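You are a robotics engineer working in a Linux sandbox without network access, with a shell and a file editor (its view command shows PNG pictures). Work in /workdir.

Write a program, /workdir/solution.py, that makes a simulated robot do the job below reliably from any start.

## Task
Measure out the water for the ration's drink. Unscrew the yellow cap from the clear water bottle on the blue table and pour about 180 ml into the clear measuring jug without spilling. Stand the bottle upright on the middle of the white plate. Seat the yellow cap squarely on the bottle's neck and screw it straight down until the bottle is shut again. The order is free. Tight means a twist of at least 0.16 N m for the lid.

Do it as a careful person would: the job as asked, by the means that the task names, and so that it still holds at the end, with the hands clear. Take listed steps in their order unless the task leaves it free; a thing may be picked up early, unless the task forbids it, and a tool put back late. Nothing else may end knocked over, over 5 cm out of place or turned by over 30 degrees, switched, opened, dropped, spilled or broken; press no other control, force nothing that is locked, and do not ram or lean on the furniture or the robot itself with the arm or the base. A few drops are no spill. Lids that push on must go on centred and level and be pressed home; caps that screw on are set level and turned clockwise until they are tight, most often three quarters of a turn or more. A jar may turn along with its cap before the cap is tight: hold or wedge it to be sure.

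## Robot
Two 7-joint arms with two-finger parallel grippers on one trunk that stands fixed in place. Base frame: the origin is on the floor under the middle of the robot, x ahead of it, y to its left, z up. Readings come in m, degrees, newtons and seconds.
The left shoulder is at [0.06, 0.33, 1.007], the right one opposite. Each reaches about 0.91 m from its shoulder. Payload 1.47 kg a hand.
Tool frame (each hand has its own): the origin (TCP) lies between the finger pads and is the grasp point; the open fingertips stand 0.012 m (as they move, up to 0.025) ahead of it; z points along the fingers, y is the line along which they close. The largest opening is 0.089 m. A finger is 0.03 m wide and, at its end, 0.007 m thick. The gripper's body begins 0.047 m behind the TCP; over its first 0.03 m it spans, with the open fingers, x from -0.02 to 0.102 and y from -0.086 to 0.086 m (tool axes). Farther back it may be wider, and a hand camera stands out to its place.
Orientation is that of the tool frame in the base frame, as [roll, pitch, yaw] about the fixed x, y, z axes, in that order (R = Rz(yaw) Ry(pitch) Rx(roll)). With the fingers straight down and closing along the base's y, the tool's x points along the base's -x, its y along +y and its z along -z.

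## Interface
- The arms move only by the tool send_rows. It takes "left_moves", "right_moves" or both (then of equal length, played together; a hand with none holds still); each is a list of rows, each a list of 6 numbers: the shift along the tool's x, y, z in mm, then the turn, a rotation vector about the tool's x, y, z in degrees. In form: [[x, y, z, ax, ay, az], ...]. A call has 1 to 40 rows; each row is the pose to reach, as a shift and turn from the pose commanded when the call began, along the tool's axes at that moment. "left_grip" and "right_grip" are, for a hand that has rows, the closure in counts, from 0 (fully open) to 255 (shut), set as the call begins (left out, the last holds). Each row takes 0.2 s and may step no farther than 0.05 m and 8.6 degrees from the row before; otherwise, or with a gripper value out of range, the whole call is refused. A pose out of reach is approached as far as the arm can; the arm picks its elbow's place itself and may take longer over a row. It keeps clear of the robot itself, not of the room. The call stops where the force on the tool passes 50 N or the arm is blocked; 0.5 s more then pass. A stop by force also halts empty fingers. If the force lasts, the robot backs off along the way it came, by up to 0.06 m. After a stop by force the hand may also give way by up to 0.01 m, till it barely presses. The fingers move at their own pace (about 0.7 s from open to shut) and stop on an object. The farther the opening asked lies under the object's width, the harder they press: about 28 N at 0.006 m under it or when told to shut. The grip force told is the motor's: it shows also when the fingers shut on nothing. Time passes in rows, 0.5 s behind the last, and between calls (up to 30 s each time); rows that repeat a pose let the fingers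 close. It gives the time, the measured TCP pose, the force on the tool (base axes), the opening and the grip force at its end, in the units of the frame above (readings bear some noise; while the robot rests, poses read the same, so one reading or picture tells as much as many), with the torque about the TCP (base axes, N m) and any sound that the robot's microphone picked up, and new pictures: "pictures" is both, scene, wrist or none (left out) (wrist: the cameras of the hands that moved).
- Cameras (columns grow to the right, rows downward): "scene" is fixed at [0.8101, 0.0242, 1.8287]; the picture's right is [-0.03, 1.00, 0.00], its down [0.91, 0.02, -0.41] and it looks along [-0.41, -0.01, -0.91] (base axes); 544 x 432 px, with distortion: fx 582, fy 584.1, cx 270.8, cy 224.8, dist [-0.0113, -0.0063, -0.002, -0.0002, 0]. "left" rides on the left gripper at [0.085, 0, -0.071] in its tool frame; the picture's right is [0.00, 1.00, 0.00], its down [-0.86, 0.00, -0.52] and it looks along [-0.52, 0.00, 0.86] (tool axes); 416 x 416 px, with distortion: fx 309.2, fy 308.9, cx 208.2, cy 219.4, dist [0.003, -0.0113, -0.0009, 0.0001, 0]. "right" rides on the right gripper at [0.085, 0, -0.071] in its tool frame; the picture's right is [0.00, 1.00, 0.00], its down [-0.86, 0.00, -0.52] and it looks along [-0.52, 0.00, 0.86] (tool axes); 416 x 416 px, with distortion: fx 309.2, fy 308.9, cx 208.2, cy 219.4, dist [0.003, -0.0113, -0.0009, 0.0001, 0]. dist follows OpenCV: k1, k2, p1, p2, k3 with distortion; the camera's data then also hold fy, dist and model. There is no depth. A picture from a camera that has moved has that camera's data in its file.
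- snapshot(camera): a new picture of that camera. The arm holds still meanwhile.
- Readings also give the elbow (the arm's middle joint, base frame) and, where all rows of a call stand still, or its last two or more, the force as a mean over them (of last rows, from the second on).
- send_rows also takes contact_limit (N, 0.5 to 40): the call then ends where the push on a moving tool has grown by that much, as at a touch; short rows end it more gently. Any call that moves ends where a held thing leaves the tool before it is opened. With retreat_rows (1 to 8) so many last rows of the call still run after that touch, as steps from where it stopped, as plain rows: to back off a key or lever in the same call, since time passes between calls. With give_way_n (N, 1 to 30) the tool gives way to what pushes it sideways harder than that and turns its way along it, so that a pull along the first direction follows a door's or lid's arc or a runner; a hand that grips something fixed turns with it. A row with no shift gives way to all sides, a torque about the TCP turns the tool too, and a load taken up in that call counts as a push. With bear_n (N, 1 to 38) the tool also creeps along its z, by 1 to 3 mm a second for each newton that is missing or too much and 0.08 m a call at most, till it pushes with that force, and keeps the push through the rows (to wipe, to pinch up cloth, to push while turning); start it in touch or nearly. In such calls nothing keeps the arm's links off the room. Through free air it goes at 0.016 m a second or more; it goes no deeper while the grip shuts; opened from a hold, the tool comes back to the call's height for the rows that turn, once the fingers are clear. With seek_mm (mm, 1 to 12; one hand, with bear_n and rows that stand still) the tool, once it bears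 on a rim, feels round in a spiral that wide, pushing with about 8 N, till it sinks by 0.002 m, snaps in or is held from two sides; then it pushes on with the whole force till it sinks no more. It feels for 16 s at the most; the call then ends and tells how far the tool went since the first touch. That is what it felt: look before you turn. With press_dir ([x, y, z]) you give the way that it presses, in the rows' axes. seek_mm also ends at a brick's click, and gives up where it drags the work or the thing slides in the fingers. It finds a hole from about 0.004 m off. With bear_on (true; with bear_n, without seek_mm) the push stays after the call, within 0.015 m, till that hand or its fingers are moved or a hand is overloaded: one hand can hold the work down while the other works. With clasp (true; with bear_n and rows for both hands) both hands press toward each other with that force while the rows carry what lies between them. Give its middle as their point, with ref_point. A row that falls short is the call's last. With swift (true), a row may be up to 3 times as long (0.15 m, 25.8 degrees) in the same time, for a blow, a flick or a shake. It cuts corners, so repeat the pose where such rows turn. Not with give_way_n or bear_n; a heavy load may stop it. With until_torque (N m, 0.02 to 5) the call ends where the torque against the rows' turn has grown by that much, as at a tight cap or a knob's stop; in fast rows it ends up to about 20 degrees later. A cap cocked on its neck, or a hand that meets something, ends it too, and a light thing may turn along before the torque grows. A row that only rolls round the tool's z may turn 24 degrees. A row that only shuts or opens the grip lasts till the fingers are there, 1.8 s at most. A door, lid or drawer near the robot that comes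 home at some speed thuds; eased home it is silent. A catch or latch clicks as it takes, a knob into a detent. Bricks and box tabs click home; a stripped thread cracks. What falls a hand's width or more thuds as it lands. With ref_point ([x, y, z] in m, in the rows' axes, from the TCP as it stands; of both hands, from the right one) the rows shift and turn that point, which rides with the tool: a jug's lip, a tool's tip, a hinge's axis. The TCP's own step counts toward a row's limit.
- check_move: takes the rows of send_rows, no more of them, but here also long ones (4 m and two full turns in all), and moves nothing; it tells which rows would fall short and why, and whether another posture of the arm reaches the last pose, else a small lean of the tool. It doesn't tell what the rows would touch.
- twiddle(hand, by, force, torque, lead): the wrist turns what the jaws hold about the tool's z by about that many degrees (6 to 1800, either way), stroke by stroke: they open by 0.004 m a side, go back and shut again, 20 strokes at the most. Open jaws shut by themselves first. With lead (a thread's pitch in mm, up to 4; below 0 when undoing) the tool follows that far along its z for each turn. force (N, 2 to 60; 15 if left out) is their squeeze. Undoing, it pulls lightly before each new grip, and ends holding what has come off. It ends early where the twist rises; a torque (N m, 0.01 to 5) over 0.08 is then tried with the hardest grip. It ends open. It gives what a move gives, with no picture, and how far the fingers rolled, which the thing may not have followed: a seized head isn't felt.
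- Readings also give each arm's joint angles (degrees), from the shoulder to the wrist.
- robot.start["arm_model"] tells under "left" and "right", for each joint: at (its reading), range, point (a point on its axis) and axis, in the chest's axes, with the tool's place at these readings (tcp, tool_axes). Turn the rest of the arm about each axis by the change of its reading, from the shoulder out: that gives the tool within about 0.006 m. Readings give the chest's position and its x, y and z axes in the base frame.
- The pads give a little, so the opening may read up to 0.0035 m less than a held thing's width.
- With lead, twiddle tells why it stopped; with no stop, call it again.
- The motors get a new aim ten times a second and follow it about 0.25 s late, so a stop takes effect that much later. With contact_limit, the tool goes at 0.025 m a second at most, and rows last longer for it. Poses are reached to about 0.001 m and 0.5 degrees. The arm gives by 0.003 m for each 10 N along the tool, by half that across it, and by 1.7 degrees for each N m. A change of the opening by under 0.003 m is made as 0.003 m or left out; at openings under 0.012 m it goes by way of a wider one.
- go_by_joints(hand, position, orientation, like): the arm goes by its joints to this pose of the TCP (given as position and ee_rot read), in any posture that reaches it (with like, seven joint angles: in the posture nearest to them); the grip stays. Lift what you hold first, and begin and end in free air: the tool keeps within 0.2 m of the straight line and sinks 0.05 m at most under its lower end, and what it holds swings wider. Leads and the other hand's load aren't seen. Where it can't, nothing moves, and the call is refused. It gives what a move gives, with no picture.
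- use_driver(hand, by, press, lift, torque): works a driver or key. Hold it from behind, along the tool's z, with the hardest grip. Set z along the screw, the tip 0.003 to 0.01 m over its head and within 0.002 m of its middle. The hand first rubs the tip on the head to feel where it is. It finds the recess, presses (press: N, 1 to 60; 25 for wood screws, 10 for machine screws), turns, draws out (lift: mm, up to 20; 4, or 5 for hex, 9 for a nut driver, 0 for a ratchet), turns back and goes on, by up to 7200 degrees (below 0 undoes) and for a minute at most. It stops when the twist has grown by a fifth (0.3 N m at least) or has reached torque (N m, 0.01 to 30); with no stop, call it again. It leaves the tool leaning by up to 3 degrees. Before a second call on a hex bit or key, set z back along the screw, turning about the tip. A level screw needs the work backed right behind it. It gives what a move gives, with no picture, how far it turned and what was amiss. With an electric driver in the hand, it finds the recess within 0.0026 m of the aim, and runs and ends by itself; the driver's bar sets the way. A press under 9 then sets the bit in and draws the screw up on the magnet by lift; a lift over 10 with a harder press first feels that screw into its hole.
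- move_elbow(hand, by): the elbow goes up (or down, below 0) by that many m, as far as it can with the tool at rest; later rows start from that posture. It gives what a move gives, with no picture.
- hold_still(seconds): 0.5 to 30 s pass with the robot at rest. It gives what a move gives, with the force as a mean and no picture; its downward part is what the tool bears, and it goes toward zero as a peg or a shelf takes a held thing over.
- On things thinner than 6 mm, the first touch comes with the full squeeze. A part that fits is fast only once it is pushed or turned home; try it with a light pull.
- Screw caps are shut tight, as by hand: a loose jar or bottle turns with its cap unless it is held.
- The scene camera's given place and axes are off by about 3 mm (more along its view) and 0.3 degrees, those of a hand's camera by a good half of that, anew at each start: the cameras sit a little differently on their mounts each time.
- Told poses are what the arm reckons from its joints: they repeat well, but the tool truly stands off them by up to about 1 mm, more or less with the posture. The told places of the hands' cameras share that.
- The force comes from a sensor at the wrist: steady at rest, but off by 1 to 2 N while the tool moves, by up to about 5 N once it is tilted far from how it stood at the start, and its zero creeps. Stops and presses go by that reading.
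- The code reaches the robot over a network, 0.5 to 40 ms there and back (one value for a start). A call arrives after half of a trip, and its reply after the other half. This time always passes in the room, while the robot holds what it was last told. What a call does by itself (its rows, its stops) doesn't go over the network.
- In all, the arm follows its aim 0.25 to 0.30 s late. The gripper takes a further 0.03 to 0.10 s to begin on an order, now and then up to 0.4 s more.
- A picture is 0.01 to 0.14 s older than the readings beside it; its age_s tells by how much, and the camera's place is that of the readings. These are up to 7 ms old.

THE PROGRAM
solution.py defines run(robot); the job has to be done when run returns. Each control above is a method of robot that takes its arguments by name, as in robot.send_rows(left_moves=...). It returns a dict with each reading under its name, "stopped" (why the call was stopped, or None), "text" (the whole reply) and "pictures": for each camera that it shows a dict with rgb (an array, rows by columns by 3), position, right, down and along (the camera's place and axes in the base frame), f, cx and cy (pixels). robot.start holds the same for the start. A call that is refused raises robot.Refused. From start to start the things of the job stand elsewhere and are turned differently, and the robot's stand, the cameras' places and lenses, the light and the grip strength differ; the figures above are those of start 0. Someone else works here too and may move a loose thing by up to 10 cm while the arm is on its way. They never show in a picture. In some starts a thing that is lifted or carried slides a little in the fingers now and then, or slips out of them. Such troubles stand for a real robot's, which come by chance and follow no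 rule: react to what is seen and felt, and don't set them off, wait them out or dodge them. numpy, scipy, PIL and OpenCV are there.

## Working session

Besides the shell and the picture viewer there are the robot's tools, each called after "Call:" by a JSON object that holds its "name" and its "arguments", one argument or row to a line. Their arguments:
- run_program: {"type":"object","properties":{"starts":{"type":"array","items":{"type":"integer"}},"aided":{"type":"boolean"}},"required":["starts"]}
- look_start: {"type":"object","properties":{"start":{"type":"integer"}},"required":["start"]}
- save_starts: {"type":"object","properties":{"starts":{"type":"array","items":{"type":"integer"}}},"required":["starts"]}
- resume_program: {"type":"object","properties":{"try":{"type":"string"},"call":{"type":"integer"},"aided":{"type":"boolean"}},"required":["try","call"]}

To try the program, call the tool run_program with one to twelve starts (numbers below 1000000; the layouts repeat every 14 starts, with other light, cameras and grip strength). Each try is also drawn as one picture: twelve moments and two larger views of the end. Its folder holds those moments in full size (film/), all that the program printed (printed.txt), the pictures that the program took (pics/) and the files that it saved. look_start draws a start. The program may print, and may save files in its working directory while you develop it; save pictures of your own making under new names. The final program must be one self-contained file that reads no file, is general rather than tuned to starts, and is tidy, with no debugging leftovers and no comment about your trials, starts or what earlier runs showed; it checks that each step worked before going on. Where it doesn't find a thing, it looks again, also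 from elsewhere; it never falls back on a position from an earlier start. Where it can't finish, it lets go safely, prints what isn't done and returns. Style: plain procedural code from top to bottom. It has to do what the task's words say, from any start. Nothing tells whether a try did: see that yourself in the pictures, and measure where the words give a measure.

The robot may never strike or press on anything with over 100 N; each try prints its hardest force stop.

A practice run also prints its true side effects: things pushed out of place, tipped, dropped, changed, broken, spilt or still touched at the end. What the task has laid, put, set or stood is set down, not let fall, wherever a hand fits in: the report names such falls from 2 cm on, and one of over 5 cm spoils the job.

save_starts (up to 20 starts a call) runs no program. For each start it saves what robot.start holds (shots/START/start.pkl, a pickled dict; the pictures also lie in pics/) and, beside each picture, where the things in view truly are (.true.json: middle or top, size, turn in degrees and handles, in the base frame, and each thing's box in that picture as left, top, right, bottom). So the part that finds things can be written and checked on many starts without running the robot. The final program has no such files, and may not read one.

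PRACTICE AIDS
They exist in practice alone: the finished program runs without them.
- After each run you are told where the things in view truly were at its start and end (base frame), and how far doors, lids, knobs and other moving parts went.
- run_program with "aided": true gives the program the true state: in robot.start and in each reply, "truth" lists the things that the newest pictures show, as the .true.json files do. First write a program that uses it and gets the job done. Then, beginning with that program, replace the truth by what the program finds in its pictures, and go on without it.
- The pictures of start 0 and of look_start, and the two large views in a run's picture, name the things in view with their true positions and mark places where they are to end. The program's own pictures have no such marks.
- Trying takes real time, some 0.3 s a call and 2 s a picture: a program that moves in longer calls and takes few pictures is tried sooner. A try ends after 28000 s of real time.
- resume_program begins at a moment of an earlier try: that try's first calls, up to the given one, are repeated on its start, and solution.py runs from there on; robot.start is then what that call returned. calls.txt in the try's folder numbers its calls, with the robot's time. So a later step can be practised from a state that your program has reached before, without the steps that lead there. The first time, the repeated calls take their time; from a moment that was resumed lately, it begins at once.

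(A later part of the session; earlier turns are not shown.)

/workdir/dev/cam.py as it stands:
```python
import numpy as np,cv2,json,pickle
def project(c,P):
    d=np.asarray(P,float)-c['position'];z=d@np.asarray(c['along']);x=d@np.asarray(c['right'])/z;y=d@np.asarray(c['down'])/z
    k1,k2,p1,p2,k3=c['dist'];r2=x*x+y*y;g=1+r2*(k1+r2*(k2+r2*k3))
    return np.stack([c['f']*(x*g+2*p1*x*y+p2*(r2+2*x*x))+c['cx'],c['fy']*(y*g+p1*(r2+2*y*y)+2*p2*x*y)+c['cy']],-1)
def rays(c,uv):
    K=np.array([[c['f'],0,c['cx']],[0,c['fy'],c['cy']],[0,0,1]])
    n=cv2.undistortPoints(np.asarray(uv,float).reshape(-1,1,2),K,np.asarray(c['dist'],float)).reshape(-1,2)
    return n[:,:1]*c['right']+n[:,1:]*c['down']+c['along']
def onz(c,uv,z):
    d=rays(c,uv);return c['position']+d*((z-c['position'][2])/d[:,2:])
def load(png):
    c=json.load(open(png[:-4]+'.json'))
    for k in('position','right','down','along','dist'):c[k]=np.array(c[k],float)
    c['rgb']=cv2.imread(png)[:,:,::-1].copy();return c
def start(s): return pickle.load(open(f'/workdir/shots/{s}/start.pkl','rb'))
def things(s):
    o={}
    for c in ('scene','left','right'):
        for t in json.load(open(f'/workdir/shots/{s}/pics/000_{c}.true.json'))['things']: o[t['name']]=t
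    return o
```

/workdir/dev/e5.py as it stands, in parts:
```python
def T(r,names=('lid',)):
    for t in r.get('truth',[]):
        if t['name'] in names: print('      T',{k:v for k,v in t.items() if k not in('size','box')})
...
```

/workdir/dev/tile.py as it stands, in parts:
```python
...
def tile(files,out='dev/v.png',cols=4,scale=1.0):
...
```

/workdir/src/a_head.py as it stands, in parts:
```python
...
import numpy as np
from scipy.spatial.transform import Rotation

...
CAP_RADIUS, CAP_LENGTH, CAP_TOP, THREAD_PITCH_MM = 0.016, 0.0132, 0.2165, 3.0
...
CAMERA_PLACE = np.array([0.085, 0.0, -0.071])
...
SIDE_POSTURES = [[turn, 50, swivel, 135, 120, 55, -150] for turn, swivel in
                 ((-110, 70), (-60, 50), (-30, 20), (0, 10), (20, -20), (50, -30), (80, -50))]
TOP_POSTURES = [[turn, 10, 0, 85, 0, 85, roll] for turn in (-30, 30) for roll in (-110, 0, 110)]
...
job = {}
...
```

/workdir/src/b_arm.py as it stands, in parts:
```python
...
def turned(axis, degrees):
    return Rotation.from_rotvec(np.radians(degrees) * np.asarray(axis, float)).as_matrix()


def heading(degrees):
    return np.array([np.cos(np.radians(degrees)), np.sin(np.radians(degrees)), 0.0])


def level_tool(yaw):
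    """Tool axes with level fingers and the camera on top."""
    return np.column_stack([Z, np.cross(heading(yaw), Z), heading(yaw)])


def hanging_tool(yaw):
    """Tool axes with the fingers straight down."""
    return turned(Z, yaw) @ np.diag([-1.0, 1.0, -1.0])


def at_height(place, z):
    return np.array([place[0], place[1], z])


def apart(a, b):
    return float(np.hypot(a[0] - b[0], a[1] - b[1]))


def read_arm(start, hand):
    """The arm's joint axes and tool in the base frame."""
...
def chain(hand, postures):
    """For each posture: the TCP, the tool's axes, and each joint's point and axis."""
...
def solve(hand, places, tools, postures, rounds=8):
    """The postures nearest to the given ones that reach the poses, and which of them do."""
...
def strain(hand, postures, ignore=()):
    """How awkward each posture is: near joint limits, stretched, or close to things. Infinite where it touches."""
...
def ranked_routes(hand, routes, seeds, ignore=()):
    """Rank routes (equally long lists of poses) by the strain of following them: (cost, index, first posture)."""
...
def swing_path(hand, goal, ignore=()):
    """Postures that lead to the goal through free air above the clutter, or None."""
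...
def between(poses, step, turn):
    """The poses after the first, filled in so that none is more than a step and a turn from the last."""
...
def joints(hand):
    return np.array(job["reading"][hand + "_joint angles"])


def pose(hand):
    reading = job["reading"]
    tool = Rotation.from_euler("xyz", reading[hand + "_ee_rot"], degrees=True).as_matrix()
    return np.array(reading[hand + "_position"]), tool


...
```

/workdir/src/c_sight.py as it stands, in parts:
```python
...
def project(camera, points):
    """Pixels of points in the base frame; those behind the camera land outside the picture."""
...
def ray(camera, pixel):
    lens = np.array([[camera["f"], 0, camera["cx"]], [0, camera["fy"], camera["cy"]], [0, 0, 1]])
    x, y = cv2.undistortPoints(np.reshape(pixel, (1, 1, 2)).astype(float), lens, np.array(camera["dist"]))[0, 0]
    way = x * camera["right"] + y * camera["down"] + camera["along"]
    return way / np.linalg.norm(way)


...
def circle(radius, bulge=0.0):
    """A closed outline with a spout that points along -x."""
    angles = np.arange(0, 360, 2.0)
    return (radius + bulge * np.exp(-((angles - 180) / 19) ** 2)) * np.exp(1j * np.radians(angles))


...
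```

View /workdir/dev/v.png

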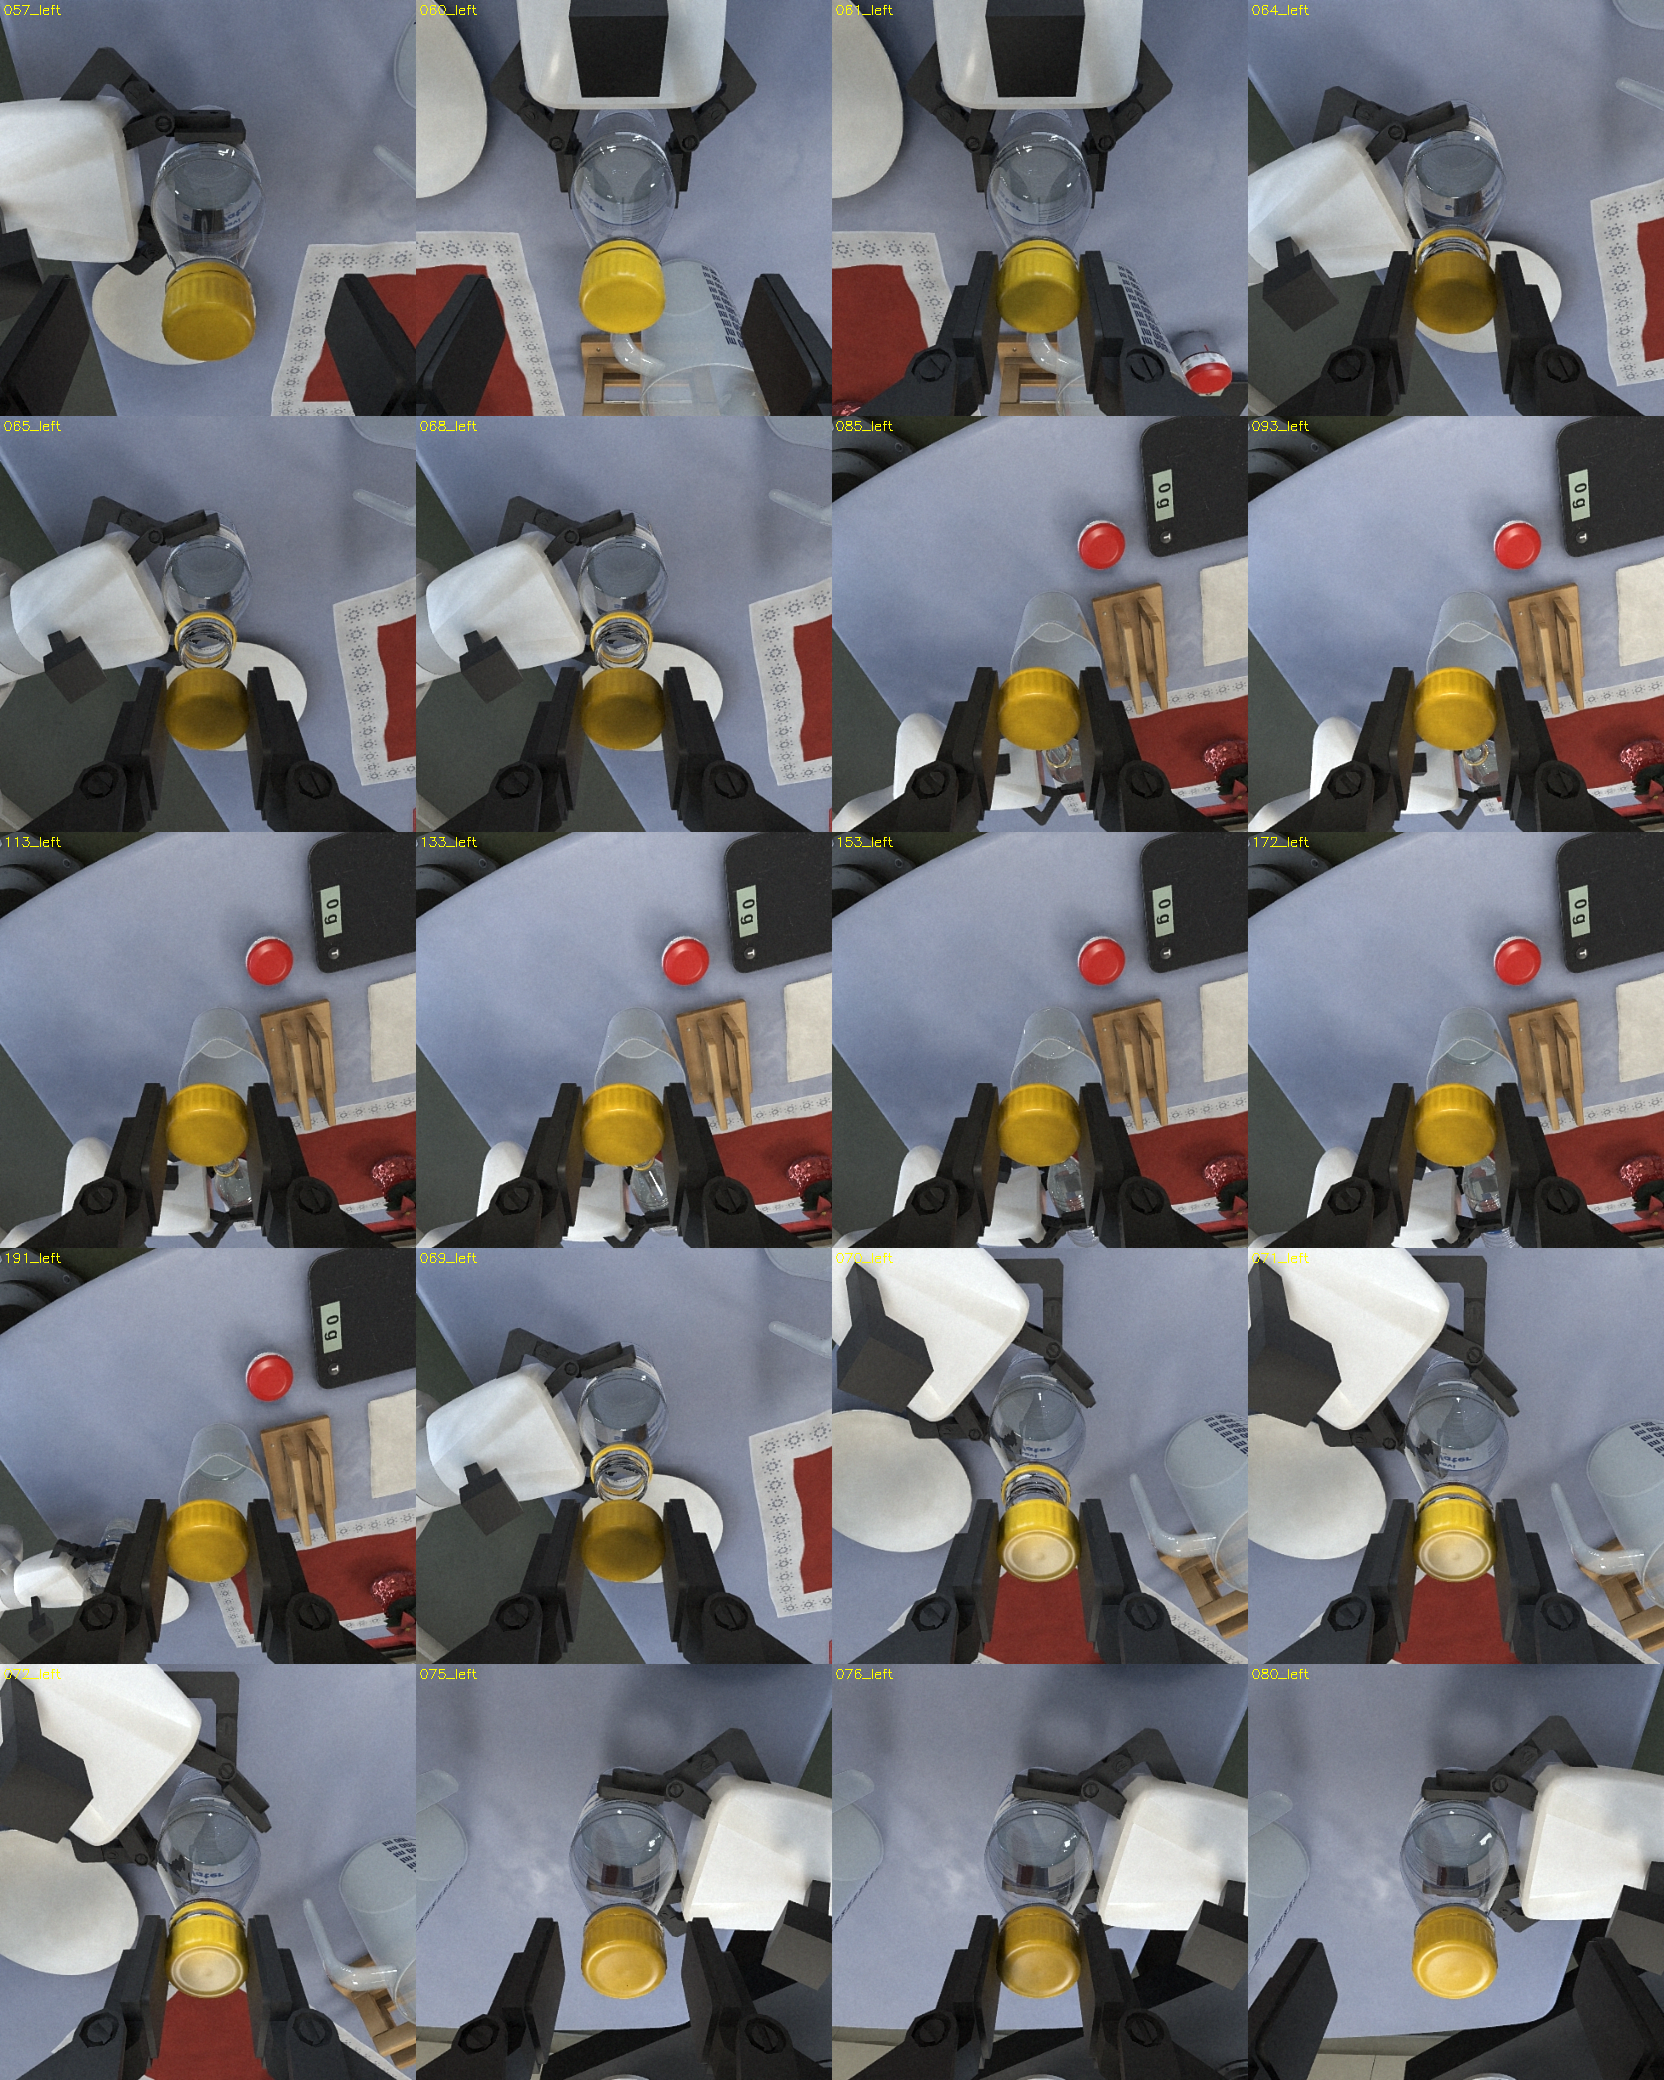

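```bash
cd /workdir; cat > dev/plan2.py <<'E'
import sys,time;sys.path.insert(0,'dev')
import cam
exec(open('src/a_head.py').read()+open('src/b_arm.py').read())
np.set_printoptions(precision=3,suppress=True,linewidth=200)
def setq(h,q):
    p,R,_,_=chain(h,q);job['reading'][h+'_joint angles']=list(q);job['reading'][h+'_position']=list(p[0])
    with warnings.catch_warnings():
        warnings.simplefilter('ignore');job['reading'][h+'_ee_rot']=list(Rotation.from_matrix(R[0]).as_euler('xyz',degrees=True))
def rows(h,poses):
    q=joints(h)
    for p,R in between([pose(h)]+poses,0.02,5):
        q,ok=solve(h,p[None],R[None],q[None]);q=q[0]
        if not ok[0]:print('   ROW FAIL')
    setq(h,q)
def sim(h,routes):
    out=[]
    P=[between([pose(h)]+r,0.04,10) for r in routes];n=max(map(len,P));P=[p+[p[-1]]*(n-len(p)) for p in P]
    q=np.tile(joints(h),(len(P),1));w=np.zeros(len(P));m=np.full(len(P),999.)
    lo,hi=job['arms'][h]['range'].T
    for k in range(n):
        q,ok=solve(h,np.array([p[k][0] for p in P]),np.array([p[k][1] for p in P]),q,4)
        w=np.maximum(w,np.where(ok,strain(h,q),np.inf));m=np.minimum(m,np.minimum(q-lo,hi-q).min(1))
    return w,m
print(np.array(cam.start(0)['arm_model']['right']['range']).T)
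for s in range(14):
    st=cam.start(s);T=cam.things(s);t0=time.time()
    b=np.array([*T['water bottle']['centre'][:2],0.75]);a=T['measuring jug']['yaw'];j=at_height(T['measuring jug']['centre'],0.75)-0.0135*heading(a);pl=np.array(T['side plate']['centre'])
    job.update(arms={h:read_arm(st,h) for h in('left','right')},reading=dict(st),carrying=False,holder='right',table=0.75,clutter=np.zeros((0,4)),
      posts={'jug':[(*j[:2],0.063,0.895),(*(j+0.085*heading(a))[:2],0.018,0.89),(*(j-0.055*heading(a))[:2],0.018,0.895)],'bottle':[(*b[:2],0.033,0.89),(*b[:2],0.018,0.967)]})
    r=ranked_routes('left',[[(np.array([0.40,0.30,1.30]),hanging_tool(0))]],TOP_POSTURES,('other arm',));setq('left',r[0][2])
    yaws=np.arange(-90,150,7.5)
    def pref(p): return np.abs(yaws-np.degrees(np.arctan2(p[1]+0.33,p[0]-0.06))-30)/40
    routes=[[(b+0.30*Z-0.15*heading(y),level_tool(y)),(b+0.16*Z-0.15*heading(y),level_tool(y)),(b+0.15*Z-0.07*heading(y),level_tool(y)),(b+0.145*Z,level_tool(y)),(b+0.088*Z,level_tool(y))] for y in yaws]
    r=sorted([(c+pref(b)[i],i,q) for c,i,q in ranked_routes('right',routes,SIDE_POSTURES,('bottle',))],key=lambda t:t[0])
    for n,(c,i,q) in enumerate(r):
        path=swing_path('right',q)
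        if path is not None:break
    print(s,'grasp',n,round(c,2),yaws[i],np.round(q),len(path));setq('right',q);rows('right',routes[i][1:])
    job['carrying']=True;del job['posts']['bottle']
    if apart(b,(0.06,0.33))>0.62: stn=np.array([0.5,-0.06,0.75]) if j[1]>0.2 else np.array([0.38,-0.17,0.75])
    else: stn=b
    def carry(name,routes,z):
        p,R=pose('right')
        full=[[(at_height(p,z),R),(at_height(r[0][0],z),r[0][1])]+r for r in routes]
        w,m=sim('right',full);i=np.argmin(w+pref(routes[0][0][0]))
        if not np.isfinite(w[i]): print('   FAIL',name);return
        rows('right',full[i]);print('   ',name,np.isfinite(w).sum(),round(w[i],2),'margin',round(m[i]),yaws[i],np.round(joints('right')));return routes[i]
    strt=[[(stn+0.125*Z,level_tool(y)),(stn+0.088*Z,level_tool(y))] for y in yaws]
    carry('station',strt,0.875)
    routes=[]
    for y in yaws:
        R=level_tool(y);p=j-0.14*R[:,1]
        routes.append([(p+0.26*Z,R)]+[(p+h*Z,R@turned(Z,a)) for a,h in((30,0.25),(60,0.225),(85,0.205),(108,0.23))])
    rt=carry('pour',routes,1.01)
    if rt: rows('right',rt[::-1])
    carry('station',strt,1.01)
    pl[2]=0.759
    carry('plate',[[(pl+0.12*Z,level_tool(y)),(pl+0.088*Z,level_tool(y)),(pl+0.088*Z-0.08*heading(y),level_tool(y)),(pl+0.17*Z-0.12*heading(y),level_tool(y))] for y in yaws],0.88)
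E
python3 dev/plan2.py
```

```text
[[-175. -116. -175.   -3. -175.  -95. -175.]
 [ 175.  118.  175.  181.  175.  178.  175.]]
0 grasp 0 0.87 82.5 [  67.   15.  -81.  133.   96.  105. -136.] 6
    station 13 0.44 margin 22 67.5 [  58.   42.  -40.  135.  143.   98. -154.]
    pour 11 0.88 margin 20 75.0 [ 72.  21. -20. 120. 153.  56. -48.]
    station 13 0.44 margin 22 67.5 [  59.   43.  -41.  135.  144.   99. -153.]
    plate 10 0.0 margin 23 45.0 [  52.   31.  -70.  147.  130.  102. -147.]
1 grasp 0 1.27 82.5 [-143.   34.   96.  140.   42.   97. -127.] 12
    station 11 0.48 margin 20 82.5 [ -87.   60.   62.  151.   48.   45. -155.]
    pour 9 1.13 margin 11 82.5 [-68.  66.  98. 151. 108.  17. -71.]
    station 11 1.1 margin 12 82.5 [ -87.   59.   62.  151.   48.   45. -155.]
    plate 10 0.0 margin 22 22.5 [-151.   39.   54.  127.   44.   86. -140.]
2 grasp 0 1.14 97.5 [ -86.   39.   85.  129.   53.   73. -124.] 6
    station 9 0.44 margin 25 97.5 [ -48.   66.   62.  128.   55.   43. -150.]
    pour 6 1.04 margin 12 105.0 [ -4.  73.  86. 109.  94.  10. -61.]
    station 9 1.12 margin 11 90.0 [ -52.   69.   65.  133.   64.   35. -159.]
    plate 6 0.16 margin 18 52.5 [ -74.   59.   66.  112.   67.   41. -142.]
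3 grasp 0 0.57 52.5 [  38.   13.  -52.  127.  114.   80. -135.] 6
    station 14 0.68 margin 17 82.5 [  39.   42.  -36.  129.  114.  106. -158.]
    pour 10 1.06 margin 20 90.0 [ 68.  17.  -9. 126. 143.  60. -48.]
    station 14 1.11 margin 14 60.0 [  50.   35.  -36.  145.  142.   98. -161.]
    plate 8 0.54 margin 15 30.0 [  29.   39.  -53.  126.  141.   90. -139.]
4 grasp 0 0.68 75.0 [  66.   14.  -70.  130.  108.   90. -134.] 6
    station 10 0.44 margin 28 67.5 [  57.   50.  -38.  117.  147.   90. -146.]
    pour 9 0.89 margin 30 97.5 [ 78.  23. -19. 118. 137.  64. -40.]
    station 10 0.71 margin 27 67.5 [  57.   50.  -38.  118.  148.   91. -146.]
    plate 9 0.1 margin 19 37.5 [  44.   38.  -61.  135.  140.   96. -140.]
5 grasp 0 1.06 82.5 [  30.   18.  -52.  122.   91.  109. -135.] 6
    station 14 0.75 margin 16 82.5 [  36.   41.  -33.  129.  113.  105. -159.]
    pour 11 0.88 margin 19 127.5 [ 48.  39. -25.  97.  95. 107. -26.]
    station 14 0.89 margin 15 75.0 [  40.   39.  -34.  135.  121.  102. -160.]
    plate 7 0.28 margin 17 30.0 [  21.   42.  -45.  113.  141.   84. -137.]
6 grasp 0 1.38 52.5 [-157.   33.   85.  131.   43.   96. -126.] 12
    station 11 0.44 margin 23 82.5 [ -89.   63.   63.  152.   43.   42. -152.]
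    pour 9 0.88 margin 14 82.5 [-73.  72.  99. 154.  96.  12. -62.]
    station 10 0.72 margin 14 75.0 [ -94.   66.   64.  157.   51.   35. -159.]
    plate 8 0.12 margin 19 22.5 [-151.   48.   56.  118.   38.   84. -133.]
7 grasp 0 0.71 75.0 [  42.   14.  -44.  124.  107.   87. -133.] 6
    station 14 0.72 margin 17 82.5 [  37.   42.  -34.  129.  114.  105. -158.]
    pour 11 1.15 margin 18 75.0 [ 55.  33.   5.  99. 156.  44. -57.]
    station 14 0.98 margin 15 67.5 [  45.   37.  -35.  140.  131.  100. -161.]
    plate 9 0.39 margin 16 45.0 [  31.   38.  -48.  123.  133.   92. -141.]
8 grasp 0 1.06 82.5 [  41.   20.  -67.  126.   91.  115. -136.] 6
    station 14 0.82 margin 16 67.5 [  48.   38.  -38.  140.  133.  102. -159.]
    pour 10 0.88 margin 18 82.5 [ 66.  26.  -8. 111. 150.  53. -49.]
    station 14 0.76 margin 16 60.0 [  55.   37.  -40.  145.  144.  100. -159.]
    plate 9 0.3 margin 17 37.5 [  36.   38.  -61.  135.  134.  100. -141.]
9 grasp 0 0.59 75.0 [ -99.   12.  105.  139.   98.   67. -140.] 8
    station 12 0.44 margin 24 67.5 [-116.  -47.  140.  126.  151.   92. -149.]
    pour 11 1.04 margin 18 82.5 [-105.  -24.  157.  118.  147.   59.  -43.]
    station 12 0.87 margin 24 67.5 [-115.  -47.  140.  127.  151.   92. -149.]
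    plate 9 0.0 margin 23 45.0 [-124.  -35.  107.  148.  133.  105. -145.]
10 grasp 0 0.78 82.5 [  61.   21.  -63.  124.  108.   98. -131.] 6
    station 11 0.44 margin 24 67.5 [  60.   49.  -35.  118.  151.   86. -148.]
    pour 10 0.95 margin 17 82.5 [ 67.  42.   1.  84. 156.  38. -53.]
    station 11 0.74 margin 17 67.5 [  60.   49.  -36.  118.  151.   87. -148.]
    plate 8 0.0 margin 22 37.5 [  31.   47.  -59.  123.  139.  101. -134.]
11 grasp 0 0.87 82.5 [  68.   15.  -83.  134.   96.  105. -136.] 6
    station 13 0.44 margin 21 67.5 [  59.   42.  -40.  135.  143.   99. -154.]
    pour 9 2.72 margin 11 82.5 [ 82.  20. -13. 120. 163.  52. -57.]
    station 13 2.23 margin 13 67.5 [  60.   43.  -41.  135.  144.   99. -153.]
    plate 10 0.0 margin 23 45.0 [  45.   37.  -68.  142.  130.  106. -143.]
12 grasp 0 0.89 82.5 [  39.   13.  -48.  126.   96.   98. -134.] 6
    station 12 0.52 margin 19 67.5 [  44.   41.  -27.  125.  138.   89. -156.]
    pour 10 1.27 margin 21 90.0 [ 58.  18.  -8. 124. 135.  63. -44.]
    station 12 1.27 margin 19 67.5 [  45.   41.  -27.  125.  138.   89. -156.]
    plate 9 0.02 margin 20 37.5 [  31.   27.  -49.  136.  132.   89. -148.]
13 grasp 0 1.14 82.5 [ -99.   38.   84.  128.   55.   73. -125.] 8
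    station 10 0.44 margin 23 90.0 [ -79.   55.   58.  146.   46.   54. -152.]
    pour 10 1.12 margin 16 82.5 [-39.  56.  82. 125. 104.  25. -61.]
    station 10 0.47 margin 16 90.0 [ -77.   53.   57.  145.   48.   56. -154.]
    plate 7 0.0 margin 22 60.0 [ -82.   51.   64.  122.   64.   53. -141.]
```

```bash
cd /workdir; cat >> src/c_sight.py <<'E'


def yellow_patches(camera):
    """For each yellow patch of a picture, how far it extends in each of the picture directions WAYS."""
    fine = cv2.resize(cv2.GaussianBlur(camera["rgb"].astype(np.float32), (0, 0), 0.6), None, fx=2, fy=2)
    red, green, blue = fine.transpose(2, 0, 1)
    mask = np.uint8(green - blue - 0.8 * np.abs(red - green) > 0.18 * (np.maximum(red, green) + 30))
    mask = cv2.morphologyEx(mask, cv2.MORPH_OPEN, np.ones((3, 3), np.uint8))
    count, labels = cv2.connectedComponents(cv2.dilate(mask, np.ones((7, 7), np.uint8)))
    patches = (np.argwhere(labels * mask == label)[:, ::-1] / 2 - 0.25 for label in range(1, count))
    return [(pixels @ WAYS).max(0) + 0.25 for pixels in patches if len(pixels) > 100]


def silhouette(camera, middle, length, axes):
    """How far a yellow cylinder, along the last of the axes, would extend in each of the WAYS."""
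    rims = np.vstack([np.column_stack([radius * WAYS.T, np.full(WAYS.shape[1], height)]) for radius, height in
                      ((CAP_RADIUS, -length / 2), (CAP_RADIUS, length / 2 - 0.002), (CAP_RADIUS - 0.002, length / 2))])
    return (project(camera, middle + rims @ axes.T) @ WAYS).max(0)


def sightings(camera, length, z=None, axes=np.eye(3)):
    """Yellow cylinders in a picture, placed by their size or on a known level: (middle, share of outline that fits)."""
    found = []
    for extents in yellow_patches(camera):
        way = ray(camera, 2 * WAYS @ extents / len(extents))
        width = (extents + np.roll(extents, len(extents) // 2)).max()
        distance = 2.2 * CAP_RADIUS * camera["f"] / width if z is None else (z - camera["position"][2]) / way[2]
        if not 0.05 < distance < 1.6:
            continue
        guess, free = camera["position"] + distance * way, np.eye(3)[:3 if z is None else 2]
        slack = 0.6 + width / 100
        fit = least_squares(lambda shift: silhouette(camera, guess + shift @ free, length, axes) - extents,
                            np.zeros(len(free)), loss="cauchy", f_scale=slack / 2, x_scale=0.001, max_nfev=40)
        found.append((guess + fit.x @ free, np.mean(np.abs(fit.fun) < slack)))
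    return found
E
sed -i 's/^from scipy.spatial.transform import Rotation/from scipy.optimize import least_squares\n&/; s/^STILL = .*/WAYS = np.array([[np.cos(angle), np.sin(angle)] for angle in np.radians(np.arange(0, 360, 7.5))]).T\n&/' src/a_head.py
cat > dev/t7.py <<'E'
import sys,time,glob;sys.path.insert(0,'dev')
import cam
exec(open('src/a_head.py').read()+open('src/b_arm.py').read()+open('src/c_sight.py').read())
np.set_printoptions(precision=1,suppress=True,linewidth=200)
job['table']=0.75
def show(c,P,L,z=None):
    o=''
    for p,q in sightings(c,L,z):
        w=P-c['position'];d=np.linalg.norm(w);w/=d;e=p-P
        across=np.linalg.norm(e-w*(e@w))
        o+=f' [{"*" if across<0.03 else ""}q{q:.2f} d{d:.2f} ac{across*1000:.1f} al{e@w/d*100:.1f}%]' if across<0.03 else f' (q{q:.2f} {p[0]:.2f} {p[1]:.2f} {p[2]:.2f})'
    return o
for s in range(20):
    st=cam.start(s);T=cam.things(s);P=at_height(T['water bottle']['centre'],0.75+0.2165-0.0108)
    print(s,*[n[0]+show(st['pictures'][n],P,0.0215) for n in('scene','left','right')])
P=np.array([0.521,-0.004,0.9557])
for f in ['003_start0/pics/002_right','003_start0/pics/005_right','003_start0/pics/006_right','003_start0/pics/051_left','003_start0/pics/052_left','004_start0/pics/057_left','004_start0/pics/060_left','007_start0/pics/075_left','007_start0/pics/080_left']:
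    c=cam.load('runs/'+f+'.png');print(f,[(np.round((p-P)*1000,1),round(q,2)) for p,q in sightings(c,0.0215)])
P=np.array([0.521,-0.004,0.9475])
for f in ['004_start0/pics/065_left','005_start0/pics/068_left','007_start0/pics/069_left']:
    c=cam.load('runs/'+f+'.png');print(f,[(np.round((p-P)*1000,1),round(q,2)) for p,q in sightings(c,0.005,0.9475)])
for f in sorted(glob.glob('runs/005_start0/pics/*left.png'))+['runs/007_start0/pics/070_left.png']:
    c=cam.load(f);R=np.column_stack([-0.857*c['down']-0.515*c['along'],c['right'],-0.515*c['down']+0.857*c['along']])
    print(f,[(np.round((R.T@(p-c['position'])+CAMERA_PLACE)*1000,1),round(q,2)) for p,q in sightings(c,0.0132,None,R*[1,-1,-1])])
E
python3 dev/t7.py
```

```text
0 s [*q1.00 d0.92 ac3.9 al9.7%] l [*q1.00 d0.46 ac2.3 al3.4%] r [*q0.58 d0.41 ac2.0 al20.2%]
1 s [*q1.00 d1.40 ac4.7 al16.1%] l [*q1.00 d0.35 ac3.5 al6.2%] r
2 s [*q0.92 d1.04 ac5.3 al-1.9%] l [*q0.96 d0.40 ac1.4 al9.0%] r [*q1.00 d0.39 ac1.4 al6.1%]
3 s [*q1.00 d1.08 ac6.5 al3.8%] l r [*q1.00 d0.59 ac3.2 al10.4%]
4 s [*q1.00 d1.36 ac4.4 al10.5%] l [*q1.00 d0.48 ac1.5 al5.6%] r
5 s [*q1.00 d1.05 ac6.0 al7.4%] l [*q0.52 d0.42 ac4.9 al20.6%] r [*q1.00 d0.43 ac0.6 al10.3%]
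6 s [*q1.00 d1.06 ac8.3 al4.0%] l r [*q1.00 d0.40 ac1.7 al5.8%]
7 s [*q1.00 d0.96 ac2.0 al9.9%] l [*q1.00 d0.51 ac3.9 al5.7%] r [*q0.88 d0.45 ac1.6 al7.2%]
8 s [*q1.00 d0.79 ac2.1 al24.2%] l [*q0.79 d0.44 ac4.0 al8.2%] r (q0.62 0.19 0.20 0.40) (q0.35 0.24 0.01 0.72) [*q1.00 d0.44 ac3.5 al6.9%]
9 s [*q1.00 d0.93 ac3.5 al5.8%] l [*q1.00 d0.43 ac3.6 al6.6%] r [*q1.00 d0.46 ac2.1 al4.7%]
10 s [*q1.00 d1.35 ac7.0 al-6.5%] l (q0.19 0.25 0.24 1.16) (q0.54 0.23 0.25 0.14) (q0.58 0.28 0.63 0.18) (q0.54 0.40 0.64 0.30) [*q1.00 d0.46 ac0.4 al6.1%] r
11 s [*q1.00 d0.99 ac4.2 al9.6%] l [*q0.67 d0.43 ac3.1 al11.2%] r [*q1.00 d0.38 ac1.4 al7.0%]
12 s [*q1.00 d0.96 ac4.4 al8.5%] l (q0.23 0.27 0.21 1.04) (q0.44 0.30 0.51 0.24) (q0.40 0.33 0.46 0.43) (q0.35 0.37 0.51 0.46) [*q1.00 d0.45 ac2.9 al8.5%] r [*q1.00 d0.44 ac0.9 al4.9%]
13 s [*q1.00 d0.80 ac1.6 al9.3%] l [*q1.00 d0.44 ac2.4 al9.4%] r [*q1.00 d0.44 ac0.1 al12.5%]
14 s [*q1.00 d0.92 ac4.2 al4.7%] l [*q1.00 d0.43 ac3.1 al7.7%] r [*q1.00 d0.41 ac3.2 al5.3%]
15 s (q0.77 -0.66 -0.59 1.26) (q0.35 -0.51 -0.37 1.20) l [*q0.71 d0.34 ac1.8 al6.1%] r [*q1.00 d0.34 ac0.4 al10.3%]
16 s [*q0.98 d1.39 ac6.7 al0.5%] l [*q1.00 d0.40 ac4.8 al7.0%] r [*q1.00 d0.39 ac0.9 al2.1%]
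17 s [*q1.00 d1.09 ac5.9 al3.4%] l [*q0.52 d0.54 ac1.2 al25.9%] r [*q1.00 d0.58 ac1.9 al5.8%]
18 s [*q0.94 d1.33 ac7.9 al4.6%] l (q0.38 0.17 0.39 0.00) [*q0.77 d0.46 ac1.6 al7.8%] r [*q0.92 d0.46 ac1.0 al4.6%]
19 s [*q1.00 d1.06 ac8.4 al11.4%] l r (q0.42 0.27 -0.05 0.97) [*q1.00 d0.44 ac4.1 al6.3%]
003_start0/pics/002_right [(array([53.4, 61.8, -5.8]), np.float64(0.56))]
003_start0/pics/005_right []
003_start0/pics/006_right []
003_start0/pics/051_left [(array([ 0.3, -1.8, -4.6]), np.float64(0.94))]
003_start0/pics/052_left [(array([ 1.2, -3.3, -3.3]), np.float64(0.96))]
004_start0/pics/057_left [(array([ 2.2, -4. , -2.1]), np.float64(0.96))]
004_start0/pics/060_left [(array([ 1.7,  1.4, -1.2]), np.float64(1.0))]
007_start0/pics/075_left [(array([-4.5,  4.1, -4. ]), np.float64(0.92))]
007_start0/pics/080_left [(array([-3.9,  4.3, -3.7]), np.float64(0.98))]
004_start0/pics/065_left [(array([-0.7, -1.2,  0. ]), np.float64(0.6)), (array([-3.9, -4.7,  0. ]), np.float64(0.17)), (array([ 15.6, -31.3,   0. ]), np.float64(0.19))]
005_start0/pics/068_left [(array([-0.9, -1.4,  0. ]), np.float64(0.56)), (array([ 22.3, -17. ,   0. ]), np.float64(0.19)), (array([ 14.4, -31.6,   0. ]), np.float64(0.17))]
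007_start0/pics/069_left [(array([-0.9, -1.3,  0. ]), np.float64(0.6)), (array([ 23. , -15.9,   0. ]), np.float64(0.19)), (array([ 13.6, -31.9,   0. ]), np.float64(0.17))]
runs/005_start0/pics/068_left.png [(array([-3.3, -1.9, 68.2]), np.float64(0.52)), (array([-219.2,   12.6,  366.4]), np.float64(0.33)), (array([-0.6, -0.9, 15.5]), np.float64(0.9))]
runs/005_start0/pics/085_left.png [(array([ 0.9, -0.8, 13.8]), np.float64(0.79))]
runs/005_start0/pics/093_left.png [(array([ 1.1, -0.9, 13.5]), np.float64(0.71))]
runs/005_start0/pics/113_left.png [(array([ 1.1, -1. , 13.5]), np.float64(0.79)), (array([-674. ,   55.7,  511.9]), np.float64(0.42))]
runs/005_start0/pics/133_left.png [(array([ 1.5, -1. , 13. ]), np.float64(0.6))]
runs/005_start0/pics/153_left.png [(array([ 1.2, -0.9, 13.3]), np.float64(0.81))]
runs/005_start0/pics/172_left.png [(array([ 1.2, -1. , 13.4]), np.float64(0.77))]
runs/005_start0/pics/191_left.png [(array([ 0.3, -0.7, 14.5]), np.float64(0.79))]
runs/007_start0/pics/070_left.png [(array([24.7, -0.5, -2.8]), np.float64(0.29))]
```

```bash
cd /workdir; sed -i 's/(pixels @ WAYS).max(0) + 0.25 for/(pixels @ WAYS).max(0) + 0.8 for/' src/c_sight.py; cat > dev/t8.py <<'E'
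import sys,time,glob;sys.path.insert(0,'dev')
import cam,tile
exec(open('src/a_head.py').read()+open('src/b_arm.py').read()+open('src/c_sight.py').read())
ims=[]
def draw(c,L,z=None,axes=np.eye(3),box=(140,190)):
    im=cv2.resize(c['rgb'][box[1]:box[1]+180,box[0]:box[0]+140,::-1],None,fx=3,fy=3,interpolation=cv2.INTER_CUBIC)
    def poly(e,col):
        for k in range(len(e)):
            p=np.linalg.solve(np.array([WAYS[:,k],WAYS[:,k-1]]),[e[k],e[k-1]]);cv2.circle(im,tuple(np.round((p-box+0.5)*3-0.5).astype(int).tolist()),1,col,-1)
    for e in yellow_patches(c):poly(e,(255,0,0))
    for p,q in sightings(c,L,z,axes):poly(silhouette(c,p,L,axes),(0,0,255))
    ims.append(im)
for f in ['003_start0/pics/051_left','004_start0/pics/057_left','004_start0/pics/060_left','007_start0/pics/075_left']:
    draw(cam.load('runs/'+f+'.png'),0.0215)
draw(cam.load('runs/005_start0/pics/068_left.png'),0.005,0.9475)
for f in ['005_start0/pics/085_left','005_start0/pics/191_left','007_start0/pics/070_left']:
    c=cam.load('runs/'+f+'.png');R=np.column_stack([-0.857*c['down']-0.515*c['along'],c['right'],-0.515*c['down']+0.857*c['along']])
    draw(c,0.0132,None,R*[1,-1,-1])
tile.tile(ims,cols=4)
E
python3 dev/t8.py
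```

```text
(no output)
```

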